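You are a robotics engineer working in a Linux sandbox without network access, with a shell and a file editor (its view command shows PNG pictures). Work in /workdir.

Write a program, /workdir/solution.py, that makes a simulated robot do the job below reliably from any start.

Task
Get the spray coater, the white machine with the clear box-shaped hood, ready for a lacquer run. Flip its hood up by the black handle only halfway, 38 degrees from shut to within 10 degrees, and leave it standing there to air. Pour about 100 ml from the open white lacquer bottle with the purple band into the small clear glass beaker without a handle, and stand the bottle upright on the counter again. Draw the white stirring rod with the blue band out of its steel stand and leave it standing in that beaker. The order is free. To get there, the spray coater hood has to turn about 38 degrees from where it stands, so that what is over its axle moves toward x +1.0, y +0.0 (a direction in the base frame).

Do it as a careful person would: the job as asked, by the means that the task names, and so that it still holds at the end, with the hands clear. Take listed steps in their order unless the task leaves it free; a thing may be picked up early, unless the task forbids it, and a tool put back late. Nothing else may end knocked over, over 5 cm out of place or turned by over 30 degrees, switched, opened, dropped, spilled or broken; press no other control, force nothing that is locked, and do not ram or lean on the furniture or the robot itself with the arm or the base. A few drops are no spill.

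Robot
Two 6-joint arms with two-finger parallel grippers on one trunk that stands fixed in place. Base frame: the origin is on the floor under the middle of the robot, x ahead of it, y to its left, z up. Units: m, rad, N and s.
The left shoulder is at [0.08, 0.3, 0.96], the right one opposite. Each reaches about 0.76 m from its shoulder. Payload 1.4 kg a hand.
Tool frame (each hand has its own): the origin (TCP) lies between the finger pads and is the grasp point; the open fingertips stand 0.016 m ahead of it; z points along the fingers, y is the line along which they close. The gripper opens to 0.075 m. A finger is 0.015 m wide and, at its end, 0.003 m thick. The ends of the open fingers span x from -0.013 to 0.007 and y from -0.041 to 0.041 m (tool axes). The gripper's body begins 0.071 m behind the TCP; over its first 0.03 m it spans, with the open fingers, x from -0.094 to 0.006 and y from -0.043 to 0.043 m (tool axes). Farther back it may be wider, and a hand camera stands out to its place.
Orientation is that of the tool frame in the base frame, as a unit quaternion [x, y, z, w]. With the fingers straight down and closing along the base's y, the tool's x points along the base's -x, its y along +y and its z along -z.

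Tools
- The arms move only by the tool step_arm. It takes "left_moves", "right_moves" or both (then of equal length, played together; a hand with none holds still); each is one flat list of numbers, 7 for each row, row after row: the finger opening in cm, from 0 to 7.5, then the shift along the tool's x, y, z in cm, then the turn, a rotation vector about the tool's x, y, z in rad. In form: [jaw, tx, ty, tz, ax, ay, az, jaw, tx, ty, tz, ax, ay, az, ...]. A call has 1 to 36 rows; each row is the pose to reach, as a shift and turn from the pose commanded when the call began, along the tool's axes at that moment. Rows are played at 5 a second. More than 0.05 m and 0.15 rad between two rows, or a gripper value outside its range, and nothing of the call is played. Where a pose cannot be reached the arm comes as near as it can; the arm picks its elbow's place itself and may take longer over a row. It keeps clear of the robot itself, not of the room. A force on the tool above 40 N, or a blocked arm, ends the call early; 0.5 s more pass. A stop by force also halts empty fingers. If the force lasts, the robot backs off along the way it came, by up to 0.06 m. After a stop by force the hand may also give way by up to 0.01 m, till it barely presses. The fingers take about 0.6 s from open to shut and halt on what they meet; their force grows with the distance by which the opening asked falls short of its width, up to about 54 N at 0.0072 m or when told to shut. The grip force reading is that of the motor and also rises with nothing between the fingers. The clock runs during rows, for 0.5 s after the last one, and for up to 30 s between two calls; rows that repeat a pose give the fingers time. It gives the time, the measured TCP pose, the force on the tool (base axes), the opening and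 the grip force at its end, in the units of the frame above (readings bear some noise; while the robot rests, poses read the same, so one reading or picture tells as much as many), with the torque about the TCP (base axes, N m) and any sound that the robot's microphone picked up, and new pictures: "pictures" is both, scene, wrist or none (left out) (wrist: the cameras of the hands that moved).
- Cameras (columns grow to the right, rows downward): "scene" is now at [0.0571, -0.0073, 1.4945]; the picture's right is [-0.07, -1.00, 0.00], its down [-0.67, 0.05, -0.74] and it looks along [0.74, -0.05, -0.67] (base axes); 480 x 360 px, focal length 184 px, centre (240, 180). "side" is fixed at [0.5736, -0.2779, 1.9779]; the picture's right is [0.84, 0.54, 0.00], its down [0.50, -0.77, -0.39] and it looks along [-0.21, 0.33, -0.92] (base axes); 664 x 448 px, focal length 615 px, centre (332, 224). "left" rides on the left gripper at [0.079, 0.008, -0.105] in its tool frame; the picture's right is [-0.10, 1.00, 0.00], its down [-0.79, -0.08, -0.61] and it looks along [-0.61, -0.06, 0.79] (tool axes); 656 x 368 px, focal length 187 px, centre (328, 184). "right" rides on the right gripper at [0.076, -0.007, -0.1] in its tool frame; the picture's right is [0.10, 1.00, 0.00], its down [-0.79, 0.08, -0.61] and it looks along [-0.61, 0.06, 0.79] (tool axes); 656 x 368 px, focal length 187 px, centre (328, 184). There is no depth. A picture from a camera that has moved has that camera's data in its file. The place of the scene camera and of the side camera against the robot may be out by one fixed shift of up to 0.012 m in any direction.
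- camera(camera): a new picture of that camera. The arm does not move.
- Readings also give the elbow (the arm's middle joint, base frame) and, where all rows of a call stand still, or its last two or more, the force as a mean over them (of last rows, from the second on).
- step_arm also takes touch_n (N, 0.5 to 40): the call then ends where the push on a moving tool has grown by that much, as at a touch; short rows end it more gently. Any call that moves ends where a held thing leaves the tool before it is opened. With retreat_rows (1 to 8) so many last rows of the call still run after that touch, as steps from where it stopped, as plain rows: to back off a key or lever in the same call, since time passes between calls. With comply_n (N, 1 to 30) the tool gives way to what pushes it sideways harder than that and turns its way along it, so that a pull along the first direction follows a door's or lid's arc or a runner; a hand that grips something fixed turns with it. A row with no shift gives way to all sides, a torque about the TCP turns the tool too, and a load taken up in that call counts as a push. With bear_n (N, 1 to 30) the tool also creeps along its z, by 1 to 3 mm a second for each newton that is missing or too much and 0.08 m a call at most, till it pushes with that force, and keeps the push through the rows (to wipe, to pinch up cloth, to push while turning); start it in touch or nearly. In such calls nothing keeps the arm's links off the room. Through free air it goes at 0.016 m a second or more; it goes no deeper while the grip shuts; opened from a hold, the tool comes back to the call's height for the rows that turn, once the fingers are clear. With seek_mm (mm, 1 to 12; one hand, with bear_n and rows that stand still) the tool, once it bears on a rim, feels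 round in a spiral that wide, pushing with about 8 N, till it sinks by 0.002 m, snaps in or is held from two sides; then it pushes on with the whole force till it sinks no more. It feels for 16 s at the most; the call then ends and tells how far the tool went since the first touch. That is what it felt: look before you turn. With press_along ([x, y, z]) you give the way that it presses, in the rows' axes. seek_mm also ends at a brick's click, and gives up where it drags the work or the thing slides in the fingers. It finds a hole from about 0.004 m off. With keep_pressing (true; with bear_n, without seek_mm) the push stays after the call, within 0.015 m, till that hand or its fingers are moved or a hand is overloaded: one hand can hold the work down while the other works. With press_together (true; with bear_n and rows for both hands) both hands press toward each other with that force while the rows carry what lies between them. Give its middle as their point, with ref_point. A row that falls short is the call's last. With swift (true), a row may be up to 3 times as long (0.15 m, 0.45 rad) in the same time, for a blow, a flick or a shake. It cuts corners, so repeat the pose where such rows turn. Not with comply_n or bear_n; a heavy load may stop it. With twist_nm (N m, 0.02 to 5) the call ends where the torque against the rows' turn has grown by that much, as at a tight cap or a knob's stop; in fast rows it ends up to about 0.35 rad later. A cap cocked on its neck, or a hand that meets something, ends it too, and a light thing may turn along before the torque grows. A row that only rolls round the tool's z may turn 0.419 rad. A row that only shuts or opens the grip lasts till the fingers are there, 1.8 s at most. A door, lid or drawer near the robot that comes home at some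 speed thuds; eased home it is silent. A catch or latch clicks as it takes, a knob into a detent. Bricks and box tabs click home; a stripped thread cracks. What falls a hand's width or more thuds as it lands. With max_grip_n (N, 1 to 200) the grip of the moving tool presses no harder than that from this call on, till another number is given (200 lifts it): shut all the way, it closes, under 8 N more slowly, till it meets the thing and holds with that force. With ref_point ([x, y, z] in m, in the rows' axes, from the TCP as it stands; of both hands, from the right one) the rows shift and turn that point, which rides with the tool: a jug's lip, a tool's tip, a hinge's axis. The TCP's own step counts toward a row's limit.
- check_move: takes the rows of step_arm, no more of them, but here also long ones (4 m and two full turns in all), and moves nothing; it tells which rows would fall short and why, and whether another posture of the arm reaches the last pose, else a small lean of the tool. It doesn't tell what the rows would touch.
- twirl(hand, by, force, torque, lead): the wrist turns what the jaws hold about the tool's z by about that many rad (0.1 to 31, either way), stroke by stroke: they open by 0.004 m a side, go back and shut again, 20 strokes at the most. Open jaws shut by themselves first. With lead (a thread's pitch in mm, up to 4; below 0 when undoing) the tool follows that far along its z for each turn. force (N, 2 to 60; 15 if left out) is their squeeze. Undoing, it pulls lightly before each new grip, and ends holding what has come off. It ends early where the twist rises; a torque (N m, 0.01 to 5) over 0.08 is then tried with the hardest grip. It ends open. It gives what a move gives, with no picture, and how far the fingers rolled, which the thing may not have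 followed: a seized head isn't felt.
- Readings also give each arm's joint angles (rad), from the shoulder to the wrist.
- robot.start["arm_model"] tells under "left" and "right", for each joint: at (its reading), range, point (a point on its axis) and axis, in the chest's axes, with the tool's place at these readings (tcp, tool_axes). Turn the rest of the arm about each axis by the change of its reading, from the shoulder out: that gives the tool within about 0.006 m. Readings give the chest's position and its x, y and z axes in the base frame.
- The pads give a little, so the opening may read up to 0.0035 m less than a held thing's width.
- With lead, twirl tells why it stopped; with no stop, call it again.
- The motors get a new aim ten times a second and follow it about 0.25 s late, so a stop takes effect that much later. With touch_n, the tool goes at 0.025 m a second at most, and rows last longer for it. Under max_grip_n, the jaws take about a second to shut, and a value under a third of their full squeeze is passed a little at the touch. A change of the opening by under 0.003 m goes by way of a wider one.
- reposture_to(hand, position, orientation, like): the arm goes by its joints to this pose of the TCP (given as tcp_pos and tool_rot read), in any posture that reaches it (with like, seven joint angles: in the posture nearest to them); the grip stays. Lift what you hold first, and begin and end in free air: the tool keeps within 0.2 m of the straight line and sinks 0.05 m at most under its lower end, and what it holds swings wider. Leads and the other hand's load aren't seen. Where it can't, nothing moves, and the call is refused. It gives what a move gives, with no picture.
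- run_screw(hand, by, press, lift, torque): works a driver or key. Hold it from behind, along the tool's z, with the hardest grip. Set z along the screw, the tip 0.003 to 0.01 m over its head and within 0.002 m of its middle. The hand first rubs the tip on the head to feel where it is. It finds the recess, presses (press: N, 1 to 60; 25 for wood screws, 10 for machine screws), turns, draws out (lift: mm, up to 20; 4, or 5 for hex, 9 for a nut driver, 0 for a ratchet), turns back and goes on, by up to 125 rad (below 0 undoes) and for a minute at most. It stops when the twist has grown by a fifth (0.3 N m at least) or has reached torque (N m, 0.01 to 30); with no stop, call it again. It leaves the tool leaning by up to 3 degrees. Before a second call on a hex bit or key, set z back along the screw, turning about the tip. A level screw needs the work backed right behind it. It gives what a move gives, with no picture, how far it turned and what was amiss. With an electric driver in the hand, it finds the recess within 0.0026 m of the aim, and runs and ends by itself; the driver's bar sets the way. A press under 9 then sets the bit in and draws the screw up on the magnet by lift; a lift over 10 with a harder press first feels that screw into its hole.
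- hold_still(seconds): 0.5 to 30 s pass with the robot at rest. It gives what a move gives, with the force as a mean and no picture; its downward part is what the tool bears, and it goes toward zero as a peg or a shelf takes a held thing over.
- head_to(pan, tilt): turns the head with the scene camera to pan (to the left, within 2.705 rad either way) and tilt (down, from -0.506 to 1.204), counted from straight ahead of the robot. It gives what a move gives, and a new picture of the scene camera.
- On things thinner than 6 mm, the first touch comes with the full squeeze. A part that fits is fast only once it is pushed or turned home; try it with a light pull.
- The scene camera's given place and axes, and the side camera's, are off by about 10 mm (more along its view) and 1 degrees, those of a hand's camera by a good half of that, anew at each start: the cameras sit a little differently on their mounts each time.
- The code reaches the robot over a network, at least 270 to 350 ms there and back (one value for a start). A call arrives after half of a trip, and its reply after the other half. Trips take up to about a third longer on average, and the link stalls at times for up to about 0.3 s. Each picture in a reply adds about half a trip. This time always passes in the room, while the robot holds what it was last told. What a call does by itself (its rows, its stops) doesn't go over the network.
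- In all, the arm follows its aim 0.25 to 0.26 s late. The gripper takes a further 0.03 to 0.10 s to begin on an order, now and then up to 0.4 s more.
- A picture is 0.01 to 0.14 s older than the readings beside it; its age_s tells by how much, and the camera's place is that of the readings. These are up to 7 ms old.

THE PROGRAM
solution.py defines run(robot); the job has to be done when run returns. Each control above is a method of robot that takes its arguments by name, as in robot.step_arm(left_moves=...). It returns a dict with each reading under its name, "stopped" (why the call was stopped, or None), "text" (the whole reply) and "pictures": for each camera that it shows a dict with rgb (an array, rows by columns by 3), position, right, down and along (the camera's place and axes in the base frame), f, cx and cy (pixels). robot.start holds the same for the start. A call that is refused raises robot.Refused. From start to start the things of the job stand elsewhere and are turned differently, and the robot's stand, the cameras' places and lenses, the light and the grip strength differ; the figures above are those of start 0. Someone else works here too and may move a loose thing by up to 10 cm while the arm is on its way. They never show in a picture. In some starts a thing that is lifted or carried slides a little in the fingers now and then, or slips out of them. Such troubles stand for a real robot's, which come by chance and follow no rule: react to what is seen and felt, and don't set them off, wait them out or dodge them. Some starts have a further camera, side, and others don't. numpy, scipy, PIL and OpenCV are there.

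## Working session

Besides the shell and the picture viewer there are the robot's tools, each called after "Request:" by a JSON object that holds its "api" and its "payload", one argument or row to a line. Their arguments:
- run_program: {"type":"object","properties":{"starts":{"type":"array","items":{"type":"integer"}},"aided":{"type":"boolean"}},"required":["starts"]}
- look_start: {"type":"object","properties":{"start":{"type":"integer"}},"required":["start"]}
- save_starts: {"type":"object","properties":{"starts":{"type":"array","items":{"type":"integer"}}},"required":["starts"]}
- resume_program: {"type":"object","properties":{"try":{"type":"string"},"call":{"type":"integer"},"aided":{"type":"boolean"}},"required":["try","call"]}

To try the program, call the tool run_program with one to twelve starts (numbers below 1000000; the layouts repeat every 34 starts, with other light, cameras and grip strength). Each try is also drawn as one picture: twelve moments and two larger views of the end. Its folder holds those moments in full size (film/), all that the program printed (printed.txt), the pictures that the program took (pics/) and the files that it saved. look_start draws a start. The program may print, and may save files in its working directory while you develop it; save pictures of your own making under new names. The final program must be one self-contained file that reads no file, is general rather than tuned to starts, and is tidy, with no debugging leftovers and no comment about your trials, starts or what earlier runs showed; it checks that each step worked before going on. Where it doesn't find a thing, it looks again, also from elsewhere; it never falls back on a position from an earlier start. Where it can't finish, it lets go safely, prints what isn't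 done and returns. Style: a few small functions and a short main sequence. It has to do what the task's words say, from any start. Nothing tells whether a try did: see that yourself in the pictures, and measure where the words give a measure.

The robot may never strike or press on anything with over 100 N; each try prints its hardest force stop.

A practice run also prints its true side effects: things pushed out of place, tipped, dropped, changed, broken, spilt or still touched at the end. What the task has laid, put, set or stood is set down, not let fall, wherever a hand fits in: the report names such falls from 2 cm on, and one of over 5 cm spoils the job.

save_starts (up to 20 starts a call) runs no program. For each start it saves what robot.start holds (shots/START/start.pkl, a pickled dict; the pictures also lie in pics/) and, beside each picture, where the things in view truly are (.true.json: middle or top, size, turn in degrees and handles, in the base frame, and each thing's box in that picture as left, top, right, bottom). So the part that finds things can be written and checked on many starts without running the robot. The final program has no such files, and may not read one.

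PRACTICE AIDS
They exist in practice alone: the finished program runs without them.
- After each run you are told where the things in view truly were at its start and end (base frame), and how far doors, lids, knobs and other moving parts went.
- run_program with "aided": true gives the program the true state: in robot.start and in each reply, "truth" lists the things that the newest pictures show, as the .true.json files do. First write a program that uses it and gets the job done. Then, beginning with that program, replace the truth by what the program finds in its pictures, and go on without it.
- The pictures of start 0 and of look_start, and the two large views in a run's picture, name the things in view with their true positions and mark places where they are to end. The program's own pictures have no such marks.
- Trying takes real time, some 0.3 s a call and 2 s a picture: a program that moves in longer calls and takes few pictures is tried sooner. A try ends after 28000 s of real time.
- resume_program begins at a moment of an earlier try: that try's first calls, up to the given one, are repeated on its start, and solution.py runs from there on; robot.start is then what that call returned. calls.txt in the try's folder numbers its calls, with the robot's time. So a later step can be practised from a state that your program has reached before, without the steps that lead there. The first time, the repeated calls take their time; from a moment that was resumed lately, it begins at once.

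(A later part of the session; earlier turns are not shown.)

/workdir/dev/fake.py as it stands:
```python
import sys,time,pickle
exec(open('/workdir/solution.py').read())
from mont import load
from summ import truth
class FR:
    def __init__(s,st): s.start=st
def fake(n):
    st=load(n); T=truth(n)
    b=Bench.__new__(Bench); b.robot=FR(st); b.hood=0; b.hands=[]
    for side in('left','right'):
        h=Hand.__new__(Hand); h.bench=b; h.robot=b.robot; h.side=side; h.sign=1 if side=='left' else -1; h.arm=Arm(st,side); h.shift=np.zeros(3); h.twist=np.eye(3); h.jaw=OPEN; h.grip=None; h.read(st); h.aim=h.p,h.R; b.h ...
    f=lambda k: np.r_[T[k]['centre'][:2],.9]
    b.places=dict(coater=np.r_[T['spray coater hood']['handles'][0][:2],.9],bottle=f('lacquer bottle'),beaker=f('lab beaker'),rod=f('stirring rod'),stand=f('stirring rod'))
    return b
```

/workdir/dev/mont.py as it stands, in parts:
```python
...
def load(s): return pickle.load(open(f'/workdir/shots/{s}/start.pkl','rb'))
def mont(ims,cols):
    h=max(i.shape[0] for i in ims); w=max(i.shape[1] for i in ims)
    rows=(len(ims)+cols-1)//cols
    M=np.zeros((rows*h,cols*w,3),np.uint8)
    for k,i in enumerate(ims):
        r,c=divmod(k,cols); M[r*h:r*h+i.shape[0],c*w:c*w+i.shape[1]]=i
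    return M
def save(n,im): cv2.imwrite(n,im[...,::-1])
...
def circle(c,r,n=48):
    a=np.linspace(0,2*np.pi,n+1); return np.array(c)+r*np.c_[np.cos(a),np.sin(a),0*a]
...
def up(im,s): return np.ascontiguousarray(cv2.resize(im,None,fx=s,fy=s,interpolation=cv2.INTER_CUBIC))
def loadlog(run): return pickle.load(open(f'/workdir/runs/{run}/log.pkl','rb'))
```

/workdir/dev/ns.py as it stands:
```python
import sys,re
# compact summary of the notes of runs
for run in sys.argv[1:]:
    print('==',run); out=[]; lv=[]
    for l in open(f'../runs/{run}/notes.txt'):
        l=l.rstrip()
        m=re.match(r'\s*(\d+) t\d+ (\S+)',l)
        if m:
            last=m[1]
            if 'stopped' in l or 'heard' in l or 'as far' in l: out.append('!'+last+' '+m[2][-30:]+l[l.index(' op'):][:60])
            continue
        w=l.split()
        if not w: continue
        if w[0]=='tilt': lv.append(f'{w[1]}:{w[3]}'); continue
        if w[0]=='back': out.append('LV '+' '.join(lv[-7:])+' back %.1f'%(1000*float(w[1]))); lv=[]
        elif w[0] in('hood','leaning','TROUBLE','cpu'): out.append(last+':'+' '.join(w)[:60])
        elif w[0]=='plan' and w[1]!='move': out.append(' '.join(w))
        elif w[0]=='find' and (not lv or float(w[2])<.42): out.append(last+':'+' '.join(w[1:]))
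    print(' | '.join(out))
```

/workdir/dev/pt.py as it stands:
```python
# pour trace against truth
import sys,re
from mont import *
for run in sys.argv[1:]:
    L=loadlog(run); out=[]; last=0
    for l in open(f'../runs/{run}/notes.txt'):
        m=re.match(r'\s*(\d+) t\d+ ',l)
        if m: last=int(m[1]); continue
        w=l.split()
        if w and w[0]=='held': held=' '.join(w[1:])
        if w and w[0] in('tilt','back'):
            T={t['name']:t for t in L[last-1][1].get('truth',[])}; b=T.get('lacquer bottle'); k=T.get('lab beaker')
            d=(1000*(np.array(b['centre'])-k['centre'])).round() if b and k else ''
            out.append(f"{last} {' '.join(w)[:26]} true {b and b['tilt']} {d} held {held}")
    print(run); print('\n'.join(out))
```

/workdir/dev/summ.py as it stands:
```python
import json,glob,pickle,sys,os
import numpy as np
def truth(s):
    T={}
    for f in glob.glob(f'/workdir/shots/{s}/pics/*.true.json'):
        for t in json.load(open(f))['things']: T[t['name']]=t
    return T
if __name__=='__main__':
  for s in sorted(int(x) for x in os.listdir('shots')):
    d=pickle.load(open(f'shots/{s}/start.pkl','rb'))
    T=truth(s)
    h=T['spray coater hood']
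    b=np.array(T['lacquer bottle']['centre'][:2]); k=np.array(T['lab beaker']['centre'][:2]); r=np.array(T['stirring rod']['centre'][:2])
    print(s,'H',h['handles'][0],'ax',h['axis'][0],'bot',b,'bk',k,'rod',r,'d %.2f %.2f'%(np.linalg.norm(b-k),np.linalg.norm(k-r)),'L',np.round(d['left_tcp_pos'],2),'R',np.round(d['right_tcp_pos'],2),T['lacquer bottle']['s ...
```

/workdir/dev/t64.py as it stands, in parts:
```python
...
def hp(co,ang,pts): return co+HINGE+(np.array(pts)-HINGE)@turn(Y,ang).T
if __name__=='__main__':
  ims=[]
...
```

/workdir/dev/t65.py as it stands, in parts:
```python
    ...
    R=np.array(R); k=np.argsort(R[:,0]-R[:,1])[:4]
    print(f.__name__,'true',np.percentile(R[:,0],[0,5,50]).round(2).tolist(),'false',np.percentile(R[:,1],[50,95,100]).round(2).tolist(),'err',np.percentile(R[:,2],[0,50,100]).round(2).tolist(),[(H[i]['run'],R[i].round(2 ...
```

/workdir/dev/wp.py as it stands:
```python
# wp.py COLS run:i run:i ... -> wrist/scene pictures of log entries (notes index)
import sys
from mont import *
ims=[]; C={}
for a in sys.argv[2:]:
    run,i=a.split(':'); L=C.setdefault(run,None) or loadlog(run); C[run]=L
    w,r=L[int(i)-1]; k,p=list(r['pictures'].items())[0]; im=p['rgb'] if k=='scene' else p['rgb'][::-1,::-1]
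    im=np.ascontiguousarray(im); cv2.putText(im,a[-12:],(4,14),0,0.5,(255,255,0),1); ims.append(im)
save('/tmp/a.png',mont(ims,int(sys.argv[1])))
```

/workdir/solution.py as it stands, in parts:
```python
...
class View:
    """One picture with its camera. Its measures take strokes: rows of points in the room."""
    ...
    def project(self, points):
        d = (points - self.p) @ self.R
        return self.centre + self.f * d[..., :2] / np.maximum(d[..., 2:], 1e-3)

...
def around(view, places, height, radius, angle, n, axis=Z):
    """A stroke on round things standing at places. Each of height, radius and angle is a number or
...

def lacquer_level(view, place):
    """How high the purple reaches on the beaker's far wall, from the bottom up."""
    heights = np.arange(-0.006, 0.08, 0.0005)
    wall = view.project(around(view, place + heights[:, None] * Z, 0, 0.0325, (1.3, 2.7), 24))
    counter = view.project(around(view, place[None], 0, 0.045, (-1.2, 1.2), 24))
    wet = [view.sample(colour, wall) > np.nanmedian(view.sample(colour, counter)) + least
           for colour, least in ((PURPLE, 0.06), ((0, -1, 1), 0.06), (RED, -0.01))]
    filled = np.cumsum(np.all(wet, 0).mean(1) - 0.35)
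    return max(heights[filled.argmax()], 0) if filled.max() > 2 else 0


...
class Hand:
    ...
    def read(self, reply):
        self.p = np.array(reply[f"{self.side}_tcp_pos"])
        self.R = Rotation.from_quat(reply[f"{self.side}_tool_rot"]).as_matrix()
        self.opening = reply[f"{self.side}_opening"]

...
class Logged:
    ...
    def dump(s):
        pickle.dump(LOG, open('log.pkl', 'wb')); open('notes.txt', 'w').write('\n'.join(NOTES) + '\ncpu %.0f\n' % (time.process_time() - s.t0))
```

```bash
cd /workdir/dev; python3 ns.py 018_start211 018_start205 018_start210 018_start212 018_start218 018_start220; tail -25 ../runs/018_start205/notes.txt | cut -c1-170
```

```text
== 018_start211
plan reach the handle ['left', (12, 0), (-12, -18), -90] room 68 | 15:hood 11.3 aim 13.1 drag 6 | 16:hood 23.6 aim 24.8 drag 6.0 | 17:hood 35.8 aim 37.1 drag 6.0 | plan take the bottle and pour ['left', 9, -40] room 8 | 24:bottle 0.72 [17.1 -7.9 2.1] | 26:bottle 0.68 [-0.2 1.3 0.6] | plan pour ['left', np.float64(8.358287269453479), -8, 1] room 21 | 38:beaker 0.87 [24. -2.1 2.2] | 40:beaker 0.85 [ 0.4 -0.4 -0.6] | LV 68.0:0 70.5:0 73.0:0 75.5:0 78.0:2.5 80.5:9.0 83.0:29.0 back 29.0 | plan reach the rod ['left', -15] room 61 | 76:rod 0.62 [ 3.4 0.2 -0.6] | 78:rod 0.65 [-1.5 0. 1.5] | plan put the rod into the beaker [0, 12, 0.1, 0.05] room 35 | 86:beaker 0.49 [-3. 0.2 1.5] | 96:leaning 0.61 [-34.5 -9.6 174.9] | 97:cpu 40
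== 018_start205
plan reach the handle ['left', (12, 24), (-25, -10), 90] room 34 | 15:hood 12.5 aim 13.3 drag 6 | 16:hood 26.4 aim 26.0 drag 6.0 | 17:hood 39.5 aim 39.0 drag 6.0 | plan take the bottle and pour ['right', 20, 10] room 21 | 24:bottle 0.73 [-5.5 -2.1 0.9] | 26:bottle 0.69 [-1.2 0.9 0.5] | plan pour ['right', 20, 64, -1] room 21 | 38:beaker 0.67 [-4.7 3.9 -0.4] | 40:beaker 0.67 [-0.7 0.8 -0.2] | LV 70.5:0 73.0:0 75.5:0 78.0:2.0 80.5:17.5 81.5:25.0 82.0:32.0 back 30.5 | plan reach the rod ['left', -15] room 61 | 78:rod 0.74 [ 3. -1.3 0.4] | 80:rod 0.69 [ 0.7 0. -0.2] | plan put the rod into the beaker [-15, 12, 0.13, 0.05] room 35 | 88:beaker 0.57 [-2.4 0.9 1.7] | 98:leaning 0.56 [-55.1 21. 175.9] | 98:TROUBLE there is no room to move | 98:cpu 37
== 018_start210
plan reach the handle ['left', (0, 24), (-25, -18), 90] room 23 | 15:hood 12.1 aim 12.9 drag 6 | 16:hood 24.2 aim 25.6 drag 6.0 | 17:hood 36.6 aim 37.7 drag 6.0 | plan take the bottle and pour ['right', 20, 0] room 21 | 24:bottle 0.88 [-1.2 -1.3 0.4] | 26:bottle 0.91 [ 0.4 1.1 -0.2] | plan pour ['right', np.float64(21.077160654845947), 64, -1] room 21 | 38:beaker 0.74 [ 3.4 -0.2 -6.8] | 40:beaker 0.76 [-3.4 -2.1 1.9] | LV 70.5:0 73.0:0 75.5:0 78.0:0 80.5:7.0 83.0:19.5 84.0:40.5 back 43.0 | plan reach the rod ['left', -15] room 61 | 78:rod 0.68 [ 1.1 -2. -0.2] | 80:rod 0.61 [-1.1 0.9 0.4] | plan put the rod into the beaker [-30, 22, 0.1, 0.05] room 25 | 88:beaker 0.47 [-2.1 0.9 1.3] | 98:leaning 0.62 [-28.5 1.9 186.8] | 99:cpu 41
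== 018_start212
plan reach the handle ['left', (0, 24), (-25, -10), 90] room 57 | 15:hood 12.3 aim 13.0 drag 6 | 16:hood 25.0 aim 25.8 drag 6.0 | 17:hood 38.3 aim 38.5 drag 6.0 | plan take the bottle and pour ['left', 20, 0] room 21 | 24:bottle 0.81 [-0.4 1.5 0.4] | 26:bottle 0.79 [ 1.1 -2.1 1.7] | plan pour ['left', np.float64(22.00535228295788), -8, 1] room 19 | 38:beaker 0.8 [-3.4 -0.2 5.4] | 40:beaker 0.9 [ 0.3 -2.5 -0.3] | LV 68.0:0 70.5:0 73.0:0 75.5:0 78.0:3.0 80.5:9.5 83.0:32.0 back 33.0 | plan reach the rod ['left', 0] room 61 | 76:rod 0.76 [ 3. -0.4 0. ] | 78:rod 0.6 [ 0.2 -1.7 -0.4] | plan put the rod into the beaker [0, 12, 0.1, 0.05] room 35 | 86:beaker 0.48 [ 1.8 -1.3 -0.1] | 96:leaning 0.75 [-58.1 -0.9 176.4] | 97:cpu 39
== 018_start218
plan reach the handle ['left', (0, 0), (-12, -18), -90] room 50 | 15:hood 12.1 aim 13.3 drag 6 | 16:hood 24.9 aim 25.6 drag 6.0 | 17:hood 38.2 aim 38.4 drag 6.0 | plan take the bottle and pour ['left', 20, -20] room 14 | 24:bottle 0.84 [4.9 2.3 0. ] | 26:bottle 0.77 [-1.9 0.9 0.2] | plan pour ['left', 20, -8, 1] room 14 | 38:beaker 0.87 [ 9.1 1.3 -0.3] | 40:beaker 0.88 [ 0.8 1.3 -0.9] | LV 70.5:0 73.0:0 75.5:0 78.0:3.0 80.5:7.5 83.0:17.5 84.5:33.5 back 47.0 | plan reach the rod ['left', -15] room 61 | 78:rod 0.79 [ 7. -5.8 -0.9] | 80:rod 0.67 [-3.8 2.6 2.2] | plan put the rod into the beaker [0, 12, 0.1, 0.05] room 35 | 88:beaker 0.53 [ 7.5 -5.6 -2.3] | 98:leaning 0.63 [-85.9 -0.6 179.4] | 99:cpu 39
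== 018_start220
plan reach the handle ['left', (12, 0), (-12, -18), -90] room 73 | 15:hood 11.0 aim 13.0 drag 6 | 16:hood 23.7 aim 24.5 drag 6.0 | 17:hood 36.7 aim 37.2 drag 6.0 | plan take the bottle and pour ['left', 20, 0] room 8 | 24:bottle 0.79 [3.4 0.6 1.5] | 26:bottle 0.79 [-0.2 2.1 0.2] | plan pour ['left', np.float64(20.137509870831398), 0, 1] room 7 | 38:beaker 0.73 [4.9 5. 1.1] | 40:beaker 0.75 [-0.8 -0.4 0.4] | LV 70.5:0 73.0:0 75.5:0 78.0:2.5 80.5:9.5 83.0:27.5 83.1:35.5 back 35.0 | plan reach the rod ['left', 0] room 61 | 78:rod 0.59 [0.9 1.9 1. ] | 80:rod 0.61 [ 2.5 -0.9 -0.6] | plan put the rod into the beaker [15, 12, 0.1, 0.05] room 34 | 88:beaker 0.41 [-2.2 -0.5 1.7] | 98:leaning 0.58 [-45.4 -8.1 174.6] | 99:cpu 41
      plan put the rod into the beaker [-15, 12, 0.13, 0.05] room 35
      plan move [] room 33
 87 t195 attempt/persist/stand_rod/persist/dip_rod/travel/move l p[ 315   10 1110] lag[ 2 -3 -3] sag[ 0.1 -0.1  0.2] op6.6 
 88 t196 attempt/persist/stand_rod/persist/dip_rod/look/picture l p[ 315   10 1110] lag[ 2 -3 -3] sag[ 0.2 -0.1  0.3] op6.6 
      coater 0.62
      look left shift [ 15.1  18.  -12.5] twist [ 5.   1.8 -0.6]
      find beaker 0.57 [-2.4  0.9  1.7]
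      plan move [] room 22
 89 t201 attempt/persist/stand_rod/persist/dip_rod/travel/move l p[ 405  -26 1177] lag[ 4 -2 -4] sag[ 0.3  0.  -0. ] op6.6 
 90 t202 attempt/persist/stand_rod/persist/dip_rod/move l p[ 406  -25 1177] lag[ 4 -1 -5] sag[ 0.4  0.1 -0.3] op6.6 
 91 t204 attempt/persist/stand_rod/persist/dip_rod/move l p[ 412  -27 1122] lag[1 0 4] sag[-0.5 -0.4 -0.4] op6.6 
 92 t205 attempt/persist/stand_rod/persist/dip_rod/move l p[ 416  -27 1078] lag[1 0 3] sag[-0.8 -0.5 -0.1] op6.6 
 93 t207 attempt/persist/stand_rod/persist/dip_rod/move l p[ 417  -28 1060] lag[ 0  1 -4] sag[-0.   0.2  0.2] op6.6 
 94 t208 attempt/persist/stand_rod/persist/dip_rod/picture l p[ 417  -28 1060] lag[ 0  1 -5] sag[-0.   0.3  0.2] op6.6 
 95 t209 attempt/persist/stand_rod/persist/dip_rod/let_go/move l p[ 416  -28 1060] lag[0 0 0] sag[-0. -0.  0.] op6.6 
 96 t210 attempt/persist/stand_rod/persist/dip_rod/let_go/set_jaw l p[ 416  -28 1060] lag[1 1 0] sag[ 0.1 -0.   0.1] op29.5 
 97 t213 attempt/persist/stand_rod/persist/dip_rod/let_go/move l p[ 322   -3 1108] lag[-2  2 -1] sag[0.2 0.  0.3] op29.5 
 98 t214 attempt/persist/stand_rod/look/picture l p[ 322   -3 1108] lag[-2  2 -1] sag[0.2 0.  0.3] op29.5 
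      coater 0.6
      look left shift [ 20.5  15.9 -17. ] twist [ 5.3  1.4 -0.4]
      leaning 0.56 [-55.1  21.  175.9]
      plan move [] room -7
      TROUBLE there is no room to move
      plan move [] room -7
cpu 37
```

```bash
cd /workdir/dev; python3 pt.py 018_start218 018_start210 018_start220 018_start212 018_start211 018_start205| cut -c1-150; grep -n "pour" ../runs/018_start218/notes.txt | tail -32 | cut -c1-150 | sed 's/attempt.persist.pour_lacquer.persist.//'
```

```text
018_start218
40 tilt 60.5 level 0 true 61 [ -31. -100.  100.] held 0.44 [78.5 0. 30.5] 19.6
42 tilt 63.0 level 0 true 63 [-30. -99. 103.] held 0.46 [79.2 0. 30.2] 19.5
44 tilt 65.5 level 0 true 66 [ -31. -100.  105.] held 0.44 [80.5 0. 31. ] 20.1
46 tilt 68.0 level 0 true 68 [-30. -97. 107.] held 0.46 [77.9 0. 31.1] 19.6
48 tilt 70.5 level 0 true 70 [-29. -98. 106.] held 0.45 [76.4 0. 29.6] 18.5
50 tilt 73.0 level 0 true 73 [ -32. -102.  103.] held 0.42 [76.4 0. 29.8] 18.8
52 tilt 75.5 level 0 true 75 [ -31. -103.  106.] held 0.43 [78. 0. 31.1] 19.7
54 tilt 78.0 level 3.0 true 78 [ -33. -107.  110.] held 0.45 [79.8 0. 29.2] 19.1
56 tilt 80.5 level 7.5 true 80 [ -30. -102.  113.] held 0.46 [79.3 0. 29.9] 19.3
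58 tilt 83.0 level 17.5 true 83 [ -28. -103.  120.] held 0.39 [76.7 0. 33.7] 20.6
60 tilt 84.5 level 33.5 true 85 [ -28. -103.  135.] held 0.42 [76.4 0. 32.6] 20.1
62 back 0.04700000000000005 true 65 [-25. -87.  93.] held 0.46 [79. 0. 31.2] 19.9
018_start210
40 tilt 60.5 level 0 true 60 [-93.  33.  97.] held 0.59 [84.4 0. 34.3] 21.5
42 tilt 63.0 level 0 true 63 [-94.  31.  90.] held 0.57 [83.5 0. 35.6] 22.7
44 tilt 65.5 level 0 true 65 [-99.  31.  97.] held 0.55 [83.6 0. 35. ] 21.7
46 tilt 68.0 level 0 true 68 [-97.  33. 100.] held 0.57 [83.8 0. 34.7] 21.7
48 tilt 70.5 level 0 true 70 [-100.   32.  101.] held 0.53 [85.7 0. 32.9] 21.2
50 tilt 73.0 level 0 true 73 [-99.  33. 106.] held 0.54 [84.1 0. 34.5] 21.7
52 tilt 75.5 level 0 true 74 [-103.   31.  108.] held 0.55 [83.9 0. 34.8] 21.8
54 tilt 78.0 level 0 true 77 [-99.  33. 114.] held 0.53 [83. 0. 35.4] 21.9
56 tilt 80.5 level 7.0 true 80 [-104.   32.  112.] held 0.57 [83.1 0. 35.5] 22.0
58 tilt 83.0 level 19.5 true 83 [-101.   32.  122.] held 0.55 [83. 0. 35.5] 21.9
60 tilt 84.0 level 40.5 true 84 [-101.   32.  127.] held 0.55 [83. 0. 35.5] 21.9
62 back 0.043000000000000045 true 66 [-98.  25.  85.] held 0.55 [83.5 0. 35.7] 22.8
018_start220
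40 tilt 60.5 level 0 true 61 [ -16. -102.  101.] held 0.74 [76.3 0. 27.1] 18.6
42 tilt 63.0 level 0 true 63 [ -14. -102.  105.] held 0.73 [76.3 0. 28. ] 19.4
44 tilt 65.5 level 0 true 65 [ -15. -104.  100.] held 0.73 [76.4 0. 28.5] 19.9
46 tilt 68.0 level 0 true 68 [ -16. -105.  101.] held 0.75 [76.6 0. 28.2] 19.7
48 tilt 70.5 level 0 true 71 [ -15. -104.  105.] held 0.77 [76.4 0. 27.1] 18.7
50 tilt 73.0 level 0 true 73 [ -13. -104.  109.] held 0.74 [76.5 0. 27.2] 18.8
52 tilt 75.5 level 0 true 76 [ -15. -104.  106.] held 0.69 [76.4 0. 27.5] 19.1
54 tilt 78.0 level 2.5 true 78 [ -16. -108.  107.] held 0.75 [76.5 0. 27.2] 18.7
56 tilt 80.5 level 9.5 true 81 [ -15. -111.  118.] held 0.79 [76.3 0. 27.3] 18.9
58 tilt 83.0 level 27.5 true 83 [ -13. -106.  127.] held 0.77 [76. 0. 27.6] 19.1
60 tilt 83.1 level 35.5 true 83 [ -12. -106.  133.] held 0.78 [75.9 0. 28.3] 19.6
62 back 0.03500000000000004 true 65 [ -21. -100.  107.] held 0.7 [76.5 0. 26.2] 17.7
018_start212
40 tilt 60.5 level 0 true 60 [-30. -96.  86.] held 0.61 [76.8 0. 26.7] 18.7
42 tilt 63.0 level 0 true 62 [-31. -99.  97.] held 0.65 [76.7 0. 26.3] 18.3
44 tilt 65.5 level 0 true 65 [ -31. -102.  103.] held 0.59 [75.5 0. 29.8] 21.9
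46 tilt 68.0 level 0 true 68 [ -33. -104.  111.] held 0.64 [76.5 0. 26.3] 18.5
48 tilt 70.5 level 0 true 70 [-28. -99. 107.] held 0.58 [75.7 0. 29.7] 21.8
50 tilt 73.0 level 0 true 73 [ -31. -103.  101.] held 0.63 [75.8 0. 29. ] 21.0
52 tilt 75.5 level 0 true 75 [ -29. -103.  110.] held 0.55 [76.8 0. 25.3] 17.8
54 tilt 78.0 level 3.0 true 77 [-30. -99. 101.] held 0.65 [75.9 0. 28.6] 20.8
56 tilt 80.5 level 9.5 true 80 [ -34. -107.  114.] held 0.67 [75.9 0. 28.5] 20.7
58 tilt 83.0 level 32.0 true 83 [ -28. -103.  133.] held 0.65 [76.3 0. 29.2] 20.9
60 back 0.033000000000000036 true 65 [-30. -93. 106.] held 0.58 [76. 0. 27.2] 19.3
018_start211
40 tilt 60.5 level 0 true 61 [ -37. -100.   98.] held 0.57 [102.8 0. 15.9] 8.2
42 tilt 63.0 level 0 true 63 [ -31. -102.   98.] held 0.55 [102.7 0. 15.9] 8.2
44 tilt 65.5 level 0 true 65 [ -30. -104.  106.] held 0.55 [103.6 0. 16.2] 8.5
46 tilt 68.0 level 0 true 68 [ -31. -104.  106.] held 0.55 [104.1 0. 16.1] 8.5
48 tilt 70.5 level 0 true 71 [ -34. -105.  102.] held 0.59 [103.6 0. 16.3] 8.6
50 tilt 73.0 level 0 true 73 [ -34. -104.  105.] held 0.6 [103.6 0. 16.2] 8.5
52 tilt 75.5 level 0 true 75 [ -33. -104.  109.] held 0.59 [103.6 0. 16.8] 8.8
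54 tilt 78.0 level 2.5 true 78 [ -33. -106.  114.] held 0.57 [103.2 0. 16.4] 8.6
56 tilt 80.5 level 9.0 true 81 [ -33. -106.  116.] held 0.57 [103.3 0. 16.7] 8.8
58 tilt 83.0 level 29.0 true 83 [ -34. -107.  116.] held 0.58 [102.5 0. 16.3] 8.4
60 back 0.029000000000000033 true 66 [-33. -98. 104.] held 0.55 [103.6 0. 16.6] 8.7
018_start205
40 tilt 60.5 level 0 true 60 [-98.  31. 102.] held 0.43 [77.6 0. 28. ] 21.3
42 tilt 63.0 level 0 true 62 [-100.   32.   99.] held 0.43 [77.6 0. 28. ] 21.3
44 tilt 65.5 level 0 true 66 [-101.   34.   99.] held 0.42 [77.6 0. 28.3] 21.6
46 tilt 68.0 level 0 true 68 [-103.   35.  103.] held 0.41 [77.5 0. 28.3] 21.5
48 tilt 70.5 level 0 true 70 [-104.   35.  105.] held 0.44 [77.7 0. 28.1] 21.4
50 tilt 73.0 level 0 true 73 [-100.   34.  110.] held 0.44 [77.8 0. 28.2] 21.5
52 tilt 75.5 level 0 true 75 [-102.   34.  108.] held 0.47 [77.7 0. 28.3] 21.6
54 tilt 78.0 level 2.0 true 78 [-103.   34.  112.] held 0.48 [77.6 0. 28.2] 21.6
56 tilt 80.5 level 17.5 true 80 [-104.   34.  115.] held 0.45 [77.7 0. 25.8] 18.7
58 tilt 81.5 level 25.0 true 82 [-105.   33.  108.] held 0.48 [77.6 0. 27.9] 21.3
60 tilt 82.0 level 32.0 true 82 [-105.   32.  116.] held 0.48 [77.7 0. 27.8] 21.2
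62 back 0.030500000000000034 true 65 [-102.   28.  102.] held 0.42 [77.7 0. 28.4] 21.6
93: 43 t111 pour/move l p[ 529   26 1058] lag[ 4 -1 52] sag[-5.4 -7.6 -0.4] op69.4 
94: 44 t112 pour/look/picture l p[ 529   26 1058] lag[ 4 -1 52] sag[-5.1 -7.6 -0.2] op69.4 
99: 45 t114 pour/move l p[ 530   28 1059] lag[ 6 -3 48] sag[-5.4 -7.3 -0.3] op69.4 
100: 46 t115 pour/look/picture l p[ 530   29 1059] lag[ 6 -3 48] sag[-5.4 -7.3 -0.3] op69.3 
105: 47 t117 pour/move l p[ 530   26 1059] lag[ 4 -4 45] sag[-5.1 -6.8 -0.3] op69.3 
106: 48 t118 pour/look/picture l p[ 530   25 1059] lag[ 4 -4 45] sag[-5.1 -6.8 -0.3] op69.3 
111: 49 t120 pour/move l p[ 527   21 1057] lag[ 3 -4 47] sag[-5.1 -7.1 -0.1] op69.3 
112: 50 t121 pour/look/picture l p[ 527   21 1057] lag[ 3 -4 47] sag[-5.1 -7.1 -0.1] op69.3 
117: 51 t123 pour/move l p[ 528   20 1060] lag[ 2 -3 48] sag[-5.5 -7.1 -0.6] op69.3 
118: 52 t124 pour/look/picture l p[ 528   20 1060] lag[ 2 -3 48] sag[-5.5 -7.1 -0.4] op69.3 
123: 53 t126 pour/move l p[ 526   19 1064] lag[ 4 -1 50] sag[-5.3 -7.3  0.1] op69.3 
124: 54 t127 pour/look/picture l p[ 526   19 1064] lag[ 4 -1 50] sag[-5.3 -7.3  0.1] op69.3 
129: 55 t129 pour/move l p[ 530   23 1068] lag[ 3  0 54] sag[-5.3 -7.7 -0. ] op69.3 
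130: 56 t131 pour/look/picture l p[ 530   23 1068] lag[ 3  0 54] sag[-5.4 -7.7  0.1] op69.3 
135: 57 t133 pour/move l p[ 532   23 1076] lag[ 0  0 59] sag[-5.5 -8.1 -0.3] op69.6 
136: 58 t135 pour/look/picture l p[ 532   23 1076] lag[ 0  1 59] sag[-5.5 -8.1 -0.4] op69.6 
141: 59 t136 pour/move l p[ 531   23 1089] lag[-2  3 44] sag[-4.3 -6.4 -0.3] op69.6 
142: 60 t138 pour/look/picture l p[ 531   23 1090] lag[-2  3 43] sag[-4.  -6.2 -0.2] op69.6 
147: 61 t140 pour/move l p[ 534   36 1045] lag[ 5 -1 38] sag[-3.3 -5.4  0.3] op69.6 
148: 62 t142 pour/look/picture l p[ 534   37 1045] lag[ 5 -2 39] sag[-3.4 -5.5  0.2] op69.6 
152: 63 t144 pour/move l p[ 541   38 1040] lag[ 7 -6 34] sag[-3.2 -5.   0.1] op69.6 
153: 64 t145 pour/move l p[ 537   24 1031] lag[ 9 -7 34] sag[-3.3 -5.3  0.4] op69.6 
154: 65 t148 pour/move l p[ 543   32 1033] lag[ 8 -6 31] sag[-3.1 -5.   0.6] op69.6 
156: 66 t154 put_bottle/travel/move l p[ 476 -162 1042] lag[ 8 -5 26] sag[-4.4 -3.4  0.7] op68.8 
157: 67 t155 put_bottle/look/picture l p[ 476 -161 1041] lag[ 7 -5 27] sag[-4.6 -3.4  0.7] op68.8 
160: 68 t157 put_bottle/move l p[ 474 -162 1023] lag[ 9 -4 26] sag[-4.7 -3.1  0.6] op68.8 
161: 69 t158 put_bottle/move l p[ 476 -160 1010] lag[ 8 -5 25] sag[-4.7 -2.9  0.6] op68.8 
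162: 70 t161 put_bottle/move l p[ 475 -162 1004] lag[  0   1 -11] sag[0.6 0.6 0.1] op68.8 
163: 71 t162 put_bottle/let_go/move l p[ 475 -162 1004] lag[0 0 0] sag[0.  0.  0.2] op68.8 
164: 72 t163 put_bottle/let_go/set_jaw l p[ 475 -162 1004] lag[0 0 0] sag[0.  0.  0.2] op74.8 
165: 73 t166 put_bottle/let_go/move l p[ 411 -139 1022] lag[-2  2  6] sag[-0.5 -0.2  0.4] op74.8 
167: 74 t170 attempt/persist/pour_lacquer/survey/park/travel/move l p[ 233  404 1089] lag[0 0 3] sag[-0.2 -0.1 -0.1] op74.8 
```

```bash
cd /workdir/dev; cat > t80.py <<'EOF'
import sys,re
from mont import *
from scipy.spatial.transform import Rotation as Ro
for run in sys.argv[1:]:
    L=loadlog(run); out=[]; last=0; prev=None
    for l in open(f'../runs/{run}/notes.txt'):
        m=re.match(r'\s*(\d+) t\d+ \S+ (\w)',l)
        if m: last=int(m[1]); side={'l':'left','r':'right'}[m[2]]; continue
        w=l.split()
        if w and w[0] in('tilt','back') and (w[0]=='back' or float(w[1])>74):
            ax=np.array([-np.cos(np.radians(20)),0,-np.sin(np.radians(20))])
            s=''
            for i in (last-2,last-1):
                r=L[i][1]; a=Ro.from_quat(r[side+'_tool_rot']).apply(ax)
                s+=' t%.1f tilt %.2f fz %.1f'%(r['t'],np.degrees(np.arccos(a[2])),r[side+'_force'][2])
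            T={t['name']:t for t in L[last-1][1].get('truth',[])}; b=T.get('lacquer bottle')
            print(last,' '.join(w)[:22].ljust(22),s,b and b['tilt'])
    print()
print(b, T.get('lab beaker'))
EOF
python3 t80.py 018_start218 018_start210 018_start220 018_start212 018_start205
```

```text
52 tilt 75.5 level 0       t122.8 tilt 77.90 fz -1.7 t124.1 tilt 77.97 fz -2.2 75
54 tilt 78.0 level 3.0     t125.8 tilt 81.24 fz -2.5 t127.1 tilt 81.24 fz -3.8 78
56 tilt 80.5 level 7.5     t128.8 tilt 83.40 fz -5.0 t130.9 tilt 83.35 fz -3.9 80
58 tilt 83.0 level 17.5    t132.6 tilt 85.87 fz -6.2 t134.6 tilt 85.82 fz -6.6 83
60 tilt 84.5 level 33.5    t136.3 tilt 88.35 fz -0.6 t138.4 tilt 88.60 fz -1.9 85
62 back 0.047000000000000  t140.5 tilt 68.49 fz -6.9 t141.6 tilt 68.47 fz -4.7 65

52 tilt 75.5 level 0       t125.2 tilt 72.78 fz -6.5 t126.5 tilt 72.78 fz -5.8 74
54 tilt 78.0 level 0       t128.2 tilt 75.60 fz -2.4 t129.4 tilt 75.60 fz -2.7 77
56 tilt 80.5 level 7.0     t131.2 tilt 78.56 fz -6.3 t132.4 tilt 78.56 fz -4.2 80
58 tilt 83.0 level 19.5    t134.3 tilt 81.00 fz -5.1 t136.3 tilt 80.99 fz -3.9 83
60 tilt 84.0 level 40.5    t137.8 tilt 82.55 fz -4.6 t139.8 tilt 82.24 fz -4.5 84
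62 back 0.043000000000000  t141.9 tilt 64.01 fz -5.1 t142.9 tilt 64.01 fz -5.0 66

52 tilt 75.5 level 0       t126.2 tilt 72.72 fz -3.5 t127.5 tilt 72.89 fz -3.2 76
54 tilt 78.0 level 2.5     t129.3 tilt 75.28 fz -3.9 t130.6 tilt 75.23 fz -5.5 78
56 tilt 80.5 level 9.5     t132.4 tilt 77.93 fz -3.9 t134.5 tilt 78.00 fz -5.5 81
58 tilt 83.0 level 27.5    t136.0 tilt 80.45 fz -6.1 t138.1 tilt 80.40 fz -6.6 83
60 tilt 83.1 level 35.5    t139.6 tilt 80.38 fz -3.9 t141.6 tilt 80.38 fz -2.8 83
62 back 0.035000000000000  t144.0 tilt 62.64 fz -2.5 t145.0 tilt 62.64 fz -4.0 65

52 tilt 75.5 level 0       t118.4 tilt 76.00 fz -3.5 t119.6 tilt 76.00 fz -3.1 75
54 tilt 78.0 level 3.0     t121.2 tilt 78.10 fz -4.6 t122.5 tilt 78.04 fz -4.7 77
56 tilt 80.5 level 9.5     t124.2 tilt 81.15 fz -6.2 t126.2 tilt 81.10 fz -5.9 80
58 tilt 83.0 level 32.0    t127.7 tilt 84.03 fz -5.0 t129.7 tilt 84.03 fz -5.4 83
60 back 0.033000000000000  t131.8 tilt 65.87 fz -5.9 t132.8 tilt 65.74 fz -4.8 65

52 tilt 75.5 level 0       t119.2 tilt 75.02 fz -2.9 t120.4 tilt 75.11 fz -2.5 75
54 tilt 78.0 level 2.0     t122.1 tilt 78.28 fz -2.3 t123.3 tilt 78.28 fz -3.6 78
56 tilt 80.5 level 17.5    t124.7 tilt 80.49 fz -2.7 t126.7 tilt 80.49 fz -2.8 80
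58 tilt 81.5 level 25.0    t128.3 tilt 82.50 fz -3.6 t130.3 tilt 82.50 fz -4.2 82
60 tilt 82.0 level 32.0    t131.7 tilt 82.13 fz -7.6 t133.7 tilt 82.12 fz -6.3 82
62 back 0.030500000000000  t135.7 tilt 64.60 fz -6.2 t136.7 tilt 64.60 fz -4.9 65

{'name': 'lacquer bottle', 'centre': [0.342, 0.011, 1.049], 'size': [0.072, 0.072, 0.188], 'yaw': -140.0, 'tilt': 65, 'foot_top_z': [0.964, 1.134]} {'name': 'lab beaker', 'centre': [0.444, -0.017, 0.947], 'size': [0.075, 0.071, 0.095], 'yaw': -127.0, 'tilt': 0, 'foot_top_z': [0.9, 0.995]}
```

```bash
cd /workdir/dev; python3 wp.py 2 018_start218:56 018_start218:58 018_start218:60 018_start218:62 018_start212:58 018_start212:60; cat mont.py; cat t73.py | head -40
```

```text
import pickle,sys,cv2,numpy as np
def load(s): return pickle.load(open(f'/workdir/shots/{s}/start.pkl','rb'))
def mont(ims,cols):
    h=max(i.shape[0] for i in ims); w=max(i.shape[1] for i in ims)
    rows=(len(ims)+cols-1)//cols
    M=np.zeros((rows*h,cols*w,3),np.uint8)
    for k,i in enumerate(ims):
        r,c=divmod(k,cols); M[r*h:r*h+i.shape[0],c*w:c*w+i.shape[1]]=i
    return M
def save(n,im): cv2.imwrite(n,im[...,::-1])
def rd(p): return cv2.imread(p)[...,::-1]
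def runmont(run,names,cols=3,out='/tmp/a.png',flip=True,scale=1):
    ims=[]
    for n in names:
        im=rd(f'/workdir/runs/{run}/pics/{n}.png')
        if flip and ('left' in n or 'right' in n): im=im[::-1,::-1]
        im=np.ascontiguousarray(cv2.resize(im,None,fx=scale,fy=scale,interpolation=cv2.INTER_CUBIC))
        cv2.putText(im,n,(4,14),0,0.5,(255,255,0),1); ims.append(im)
    save(out,mont(ims,cols))
def proj(c,P):
    d=np.asarray(P,float)-c['position']; z=d@c['along']
    return np.stack([c['cx']+c['f']*(d@c['right'])/z,c['cy']+c['f']*(d@c['down'])/z],-1)
def circle(c,r,n=48):
    a=np.linspace(0,2*np.pi,n+1); return np.array(c)+r*np.c_[np.cos(a),np.sin(a),0*a]
def poly(im,uv,s,col=(0,255,0),off=0.0):
    cv2.polylines(im,[np.round(((uv+off)*s-0.5)*16).astype(np.int32)],False,col,1,cv2.LINE_AA,4)
def up(im,s): return np.ascontiguousarray(cv2.resize(im,None,fx=s,fy=s,interpolation=cv2.INTER_CUBIC))
def loadlog(run): return pickle.load(open(f'/workdir/runs/{run}/log.pkl','rb'))
exec(open('/workdir/solution.py').read())
from mont import *
from fake import FR
ims=[]
for run,i in (('016_start1',32),('016_start1',37),('016_start13',23),('017_start82',61),('017_start82',66)):
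    L=loadlog(run); st=L[0][1]
    class B: robot=FR(st)
    h_,p_=(0.105,9) if run[:3]=='017' else (0.08,20)
    w,r=L[i-1]; side,pic=list(r['pictures'].items())[0]; h=Hand(B,side); g=h.grip=Grip('bottle',h_,p_,.072)
    v=View(pic); v.p,v.R=h.camera; NOTES.clear(); h.check_grip(v); print(NOTES)
    S=2; im=up(v.rgb,S); pl=g.foot[None]; ax=g.axis[None]; ring=partial(around,v,pl,axis=ax)
    for st_ in outline(v,pl,(0.012,0.085),BOTTLE_R,12,ax)+band(ring)+[ring(0.001, 0.0335, (-0.8, 0.8), 15),ring(0.1716, 0.0148, (-0.9, 0.9), 12)]:
        for q in v.project(st_[0]): cv2.circle(im,tuple(((q+.5)*S).round().astype(int).tolist()),1,(255,0,0),-1)
    ims.append(np.ascontiguousarray(im[::-1,::-1][:,470:830]))
save('/tmp/a.png',mont(ims,5))
```

View /tmp/a.png

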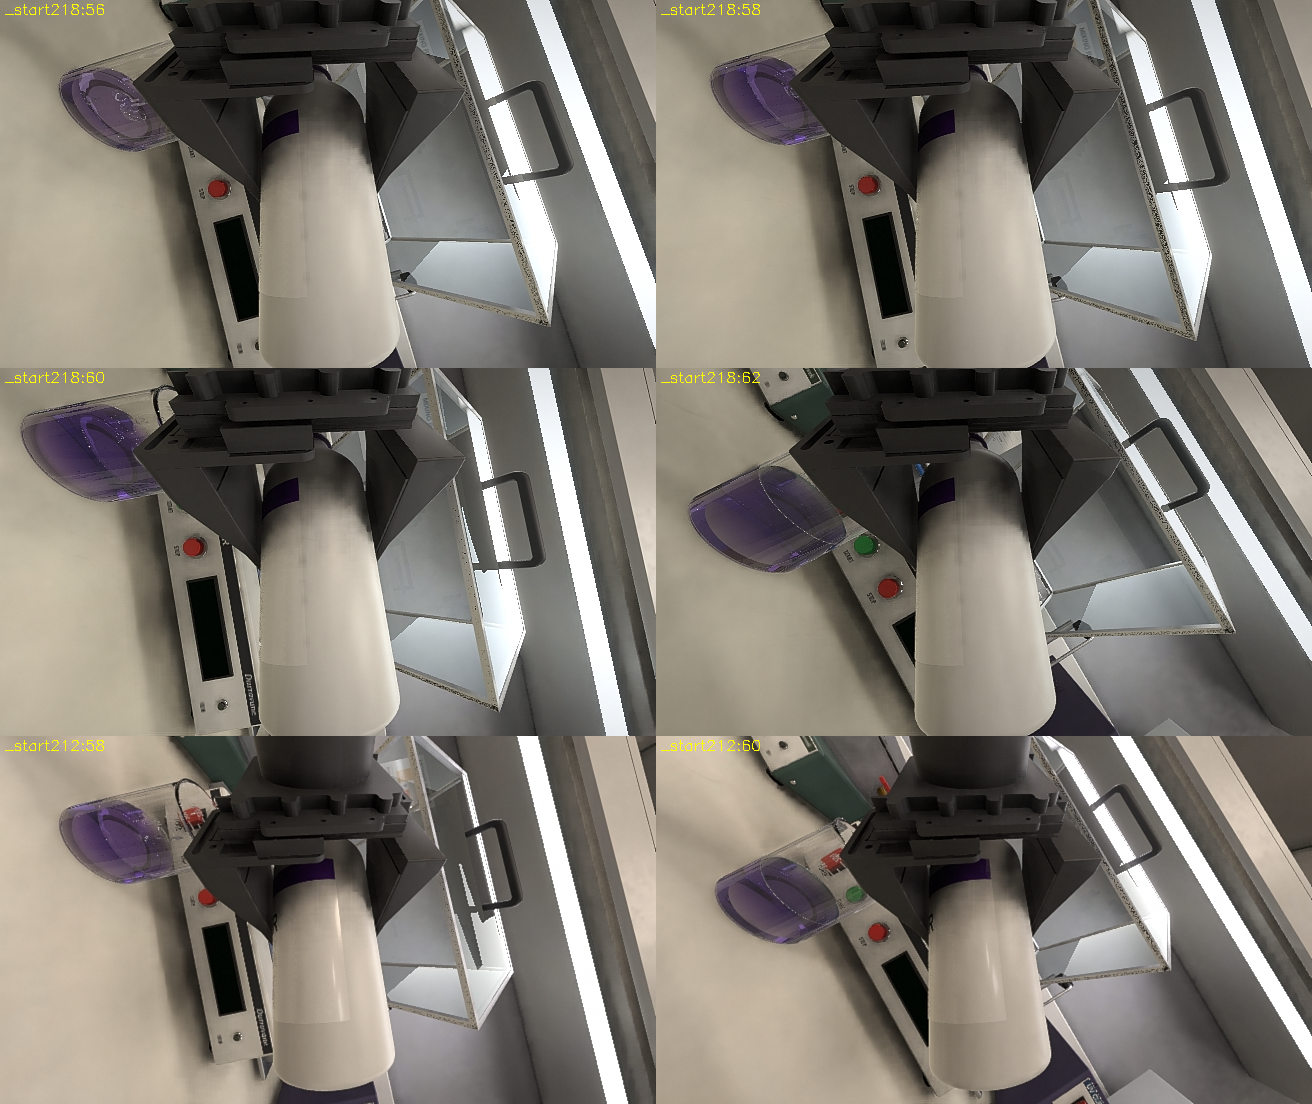

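```bash
cd /workdir/dev; ls ../runs/018_start218 ../runs/016_start1 | head -40; cat fake.py
```

```text
../runs/016_start1:
calls.txt
film
film.png
log.pkl
notes.txt
pics
printed.txt
solution.py

../runs/018_start218:
calls.txt
film
film.png
log.pkl
notes.txt
pics
printed.txt
solution.py
import sys,time,pickle
exec(open('/workdir/solution.py').read())
from mont import load
from summ import truth
class FR:
    def __init__(s,st): s.start=st
def fake(n):
    st=load(n); T=truth(n)
    b=Bench.__new__(Bench); b.robot=FR(st); b.hood=0; b.hands=[]
    for side in('left','right'):
        h=Hand.__new__(Hand); h.bench=b; h.robot=b.robot; h.side=side; h.sign=1 if side=='left' else -1; h.arm=Arm(st,side); h.shift=np.zeros(3); h.twist=np.eye(3); h.jaw=OPEN; h.grip=None; h.read(st); h.aim=h.p,h.R; b.hands.append(h)
    f=lambda k: np.r_[T[k]['centre'][:2],.9]
    b.places=dict(coater=np.r_[T['spray coater hood']['handles'][0][:2],.9],bottle=f('lacquer bottle'),beaker=f('lab beaker'),rod=f('stirring rod'),stand=f('stirring rod'))
    return b
```

```bash
cd /workdir/dev; mkdir -p cap; cat > replay.py <<'EOF'
# replays a run's own program on its log; keeps the views given to lacquer_level
import sys,os,pickle,copy
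from mont import loadlog
class Done(BaseException): pass
class Rep:
    Refused=KeyError
    def __init__(s,L): s.L=L; s.start=L[0][1]; s.i=0
    def __getattr__(s,n):
        def call(**k):
            s.i+=1
            if s.i>=len(s.L): raise Done
            return s.L[s.i][1]
        return call
def replay(run,hook,src=None):
    G={'__name__':'sol'}; exec(open(src or f'/workdir/runs/{run}/solution.py').read(),G)
    r=Rep(loadlog(run)); G['Logged'].dump=lambda s:None; hook(G,r)
    try: G['run'](r)
    except Done: pass
    return G
if __name__=='__main__':
    for run in sys.argv[1:]:
        out=[]
        def hook(G,r):
            f=G['lacquer_level']
            def g(v,place):
                lv=f(v,place); out.append(dict(i=r.i+1,rgb=v.rgb,p=v.p.copy(),R=v.R.copy(),f=v.f,centre=v.centre,place=place.copy(),lv=lv)); return lv
            G['lacquer_level']=g
            def stop(*a): raise Done
            G['put_bottle']=stop
        replay(run,hook); pickle.dump(out,open(f'cap/{run}.pkl','wb')); print(run,[round(1000*o['lv'],1) for o in out],flush=True)
EOF
export OMP_NUM_THREADS=1; (python3 replay.py 018_start218 018_start210 018_start220 &  python3 replay.py 018_start212 018_start205 018_start211; wait)
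```

```text
018_start212 [0, 0, 0, 0, 0, 0, 0, 0, np.float64(3.0), np.float64(9.5), np.float64(32.0), np.float64(33.0)]
018_start218 [0, 0, 0, 0, 0, 0, 0, 0, np.float64(3.0), np.float64(7.5), np.float64(17.5), np.float64(33.5), np.float64(47.0)]
018_start205 [0, 0, 0, 0, 0, 0, 0, 0, np.float64(2.0), np.float64(17.5), np.float64(25.0), np.float64(32.0), np.float64(30.5)]
018_start210 [0, 0, 0, 0, 0, 0, 0, 0, 0, np.float64(7.0), np.float64(19.5), np.float64(40.5), np.float64(43.0)]
018_start211 [0, 0, 0, 0, 0, 0, 0, 0, np.float64(2.5), np.float64(9.0), np.float64(29.0), np.float64(29.0)]
018_start220 [0, 0, 0, 0, 0, 0, 0, 0, np.float64(2.5), np.float64(9.5), np.float64(27.5), np.float64(35.5), np.float64(35.0)]
```

```bash
cd /workdir/dev; export OMP_NUM_THREADS=1; (python3 replay.py 016_start1 016_start13 016_start16 016_start2 016_start5 016_start7 &  python3 replay.py 017_start41 017_start69 017_start74 017_start82 015_start0 014_start14 014_start26; wait) 2>&1 | sed 's/np.float64//g' | tail -20
cat > t81.py <<'EOF'
exec(open('/workdir/solution.py').read())
from mont import *
import glob
def mk(o):
    v=View.__new__(View); v.rgb,v.p,v.R,v.f,v.centre,v.channels=o['rgb'],o['p'],o['R'],o['f'],o['centre'],{}; return v
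def crop(o,levels,S=3):
    v=mk(o); im=up(v.rgb,S)
    for lv,col in zip(levels,((255,0,0),(0,255,0))):
        for q in v.project(around(v,o['place'][None],lv,0.0325,(1,3),16))[0]: cv2.circle(im,tuple(((q+.5)*S).round().astype(int).tolist()),1,col,-1)
    c=((v.project(o['place']+0.03*Z))*S).astype(int); im=cv2.copyMakeBorder(im,300,300,300,300,0)
    im=np.ascontiguousarray(im[c[1]+300-160:c[1]+300+160,c[0]+300-190:c[0]+300+190][::-1,::-1])
    cv2.putText(im,' '.join('%.1f'%(1000*l) for l in levels),(4,14),0,0.5,(255,255,0),1); return im
if __name__=='__main__':
    ims=[]
    for run in sys.argv[1:]:
        C=pickle.load(open(f'cap/{run}.pkl','rb'))
        ims+=[crop(o,[o['lv'],lacquer_level(mk(o),o['place'])]) for o in C[-4:]]
    save('/tmp/a.png',mont(ims,4))
EOF
python3 t81.py 018_start218 018_start210 018_start220 018_start205
```

```text
Trying again, as the bottle is no longer where it was.
Not done: pour 100 ml of lacquer into the beaker and stand the bottle upright again, as the bottle is no longer where it was.
017_start69 []
016_start2 [0, 0, 0, 0, 0, 0, 0, 0, 0, 0, (3.5), (15.5), (26.0), (30.0), (30.5), (30.0)]
Trying again, as the beaker is no longer where it was.
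017_start74 []
016_start5 [0, 0, 0, 0, 0, 0, 0, 0, 0, 0, (5.5), (17.5), (27.0), (31.5), (30.5)]
Trying again, as the fingers missed the handle.
Trying again, as the fingers missed the handle.
Trying again, as the fingers missed the handle.
Not done: raise the hood halfway, as the fingers missed the handle.
017_start82 [(65.5)]
015_start0 []
014_start14 []
Trying again, as there is no room to take the bottle and pour.
Trying again, as there is no room to take the bottle and pour.
Trying again, as there is no room to take the bottle and pour.
Not done: pour 100 ml of lacquer into the beaker and stand the bottle upright again, as there is no room to take the bottle and pour.
016_start7 []
014_start26 []
```

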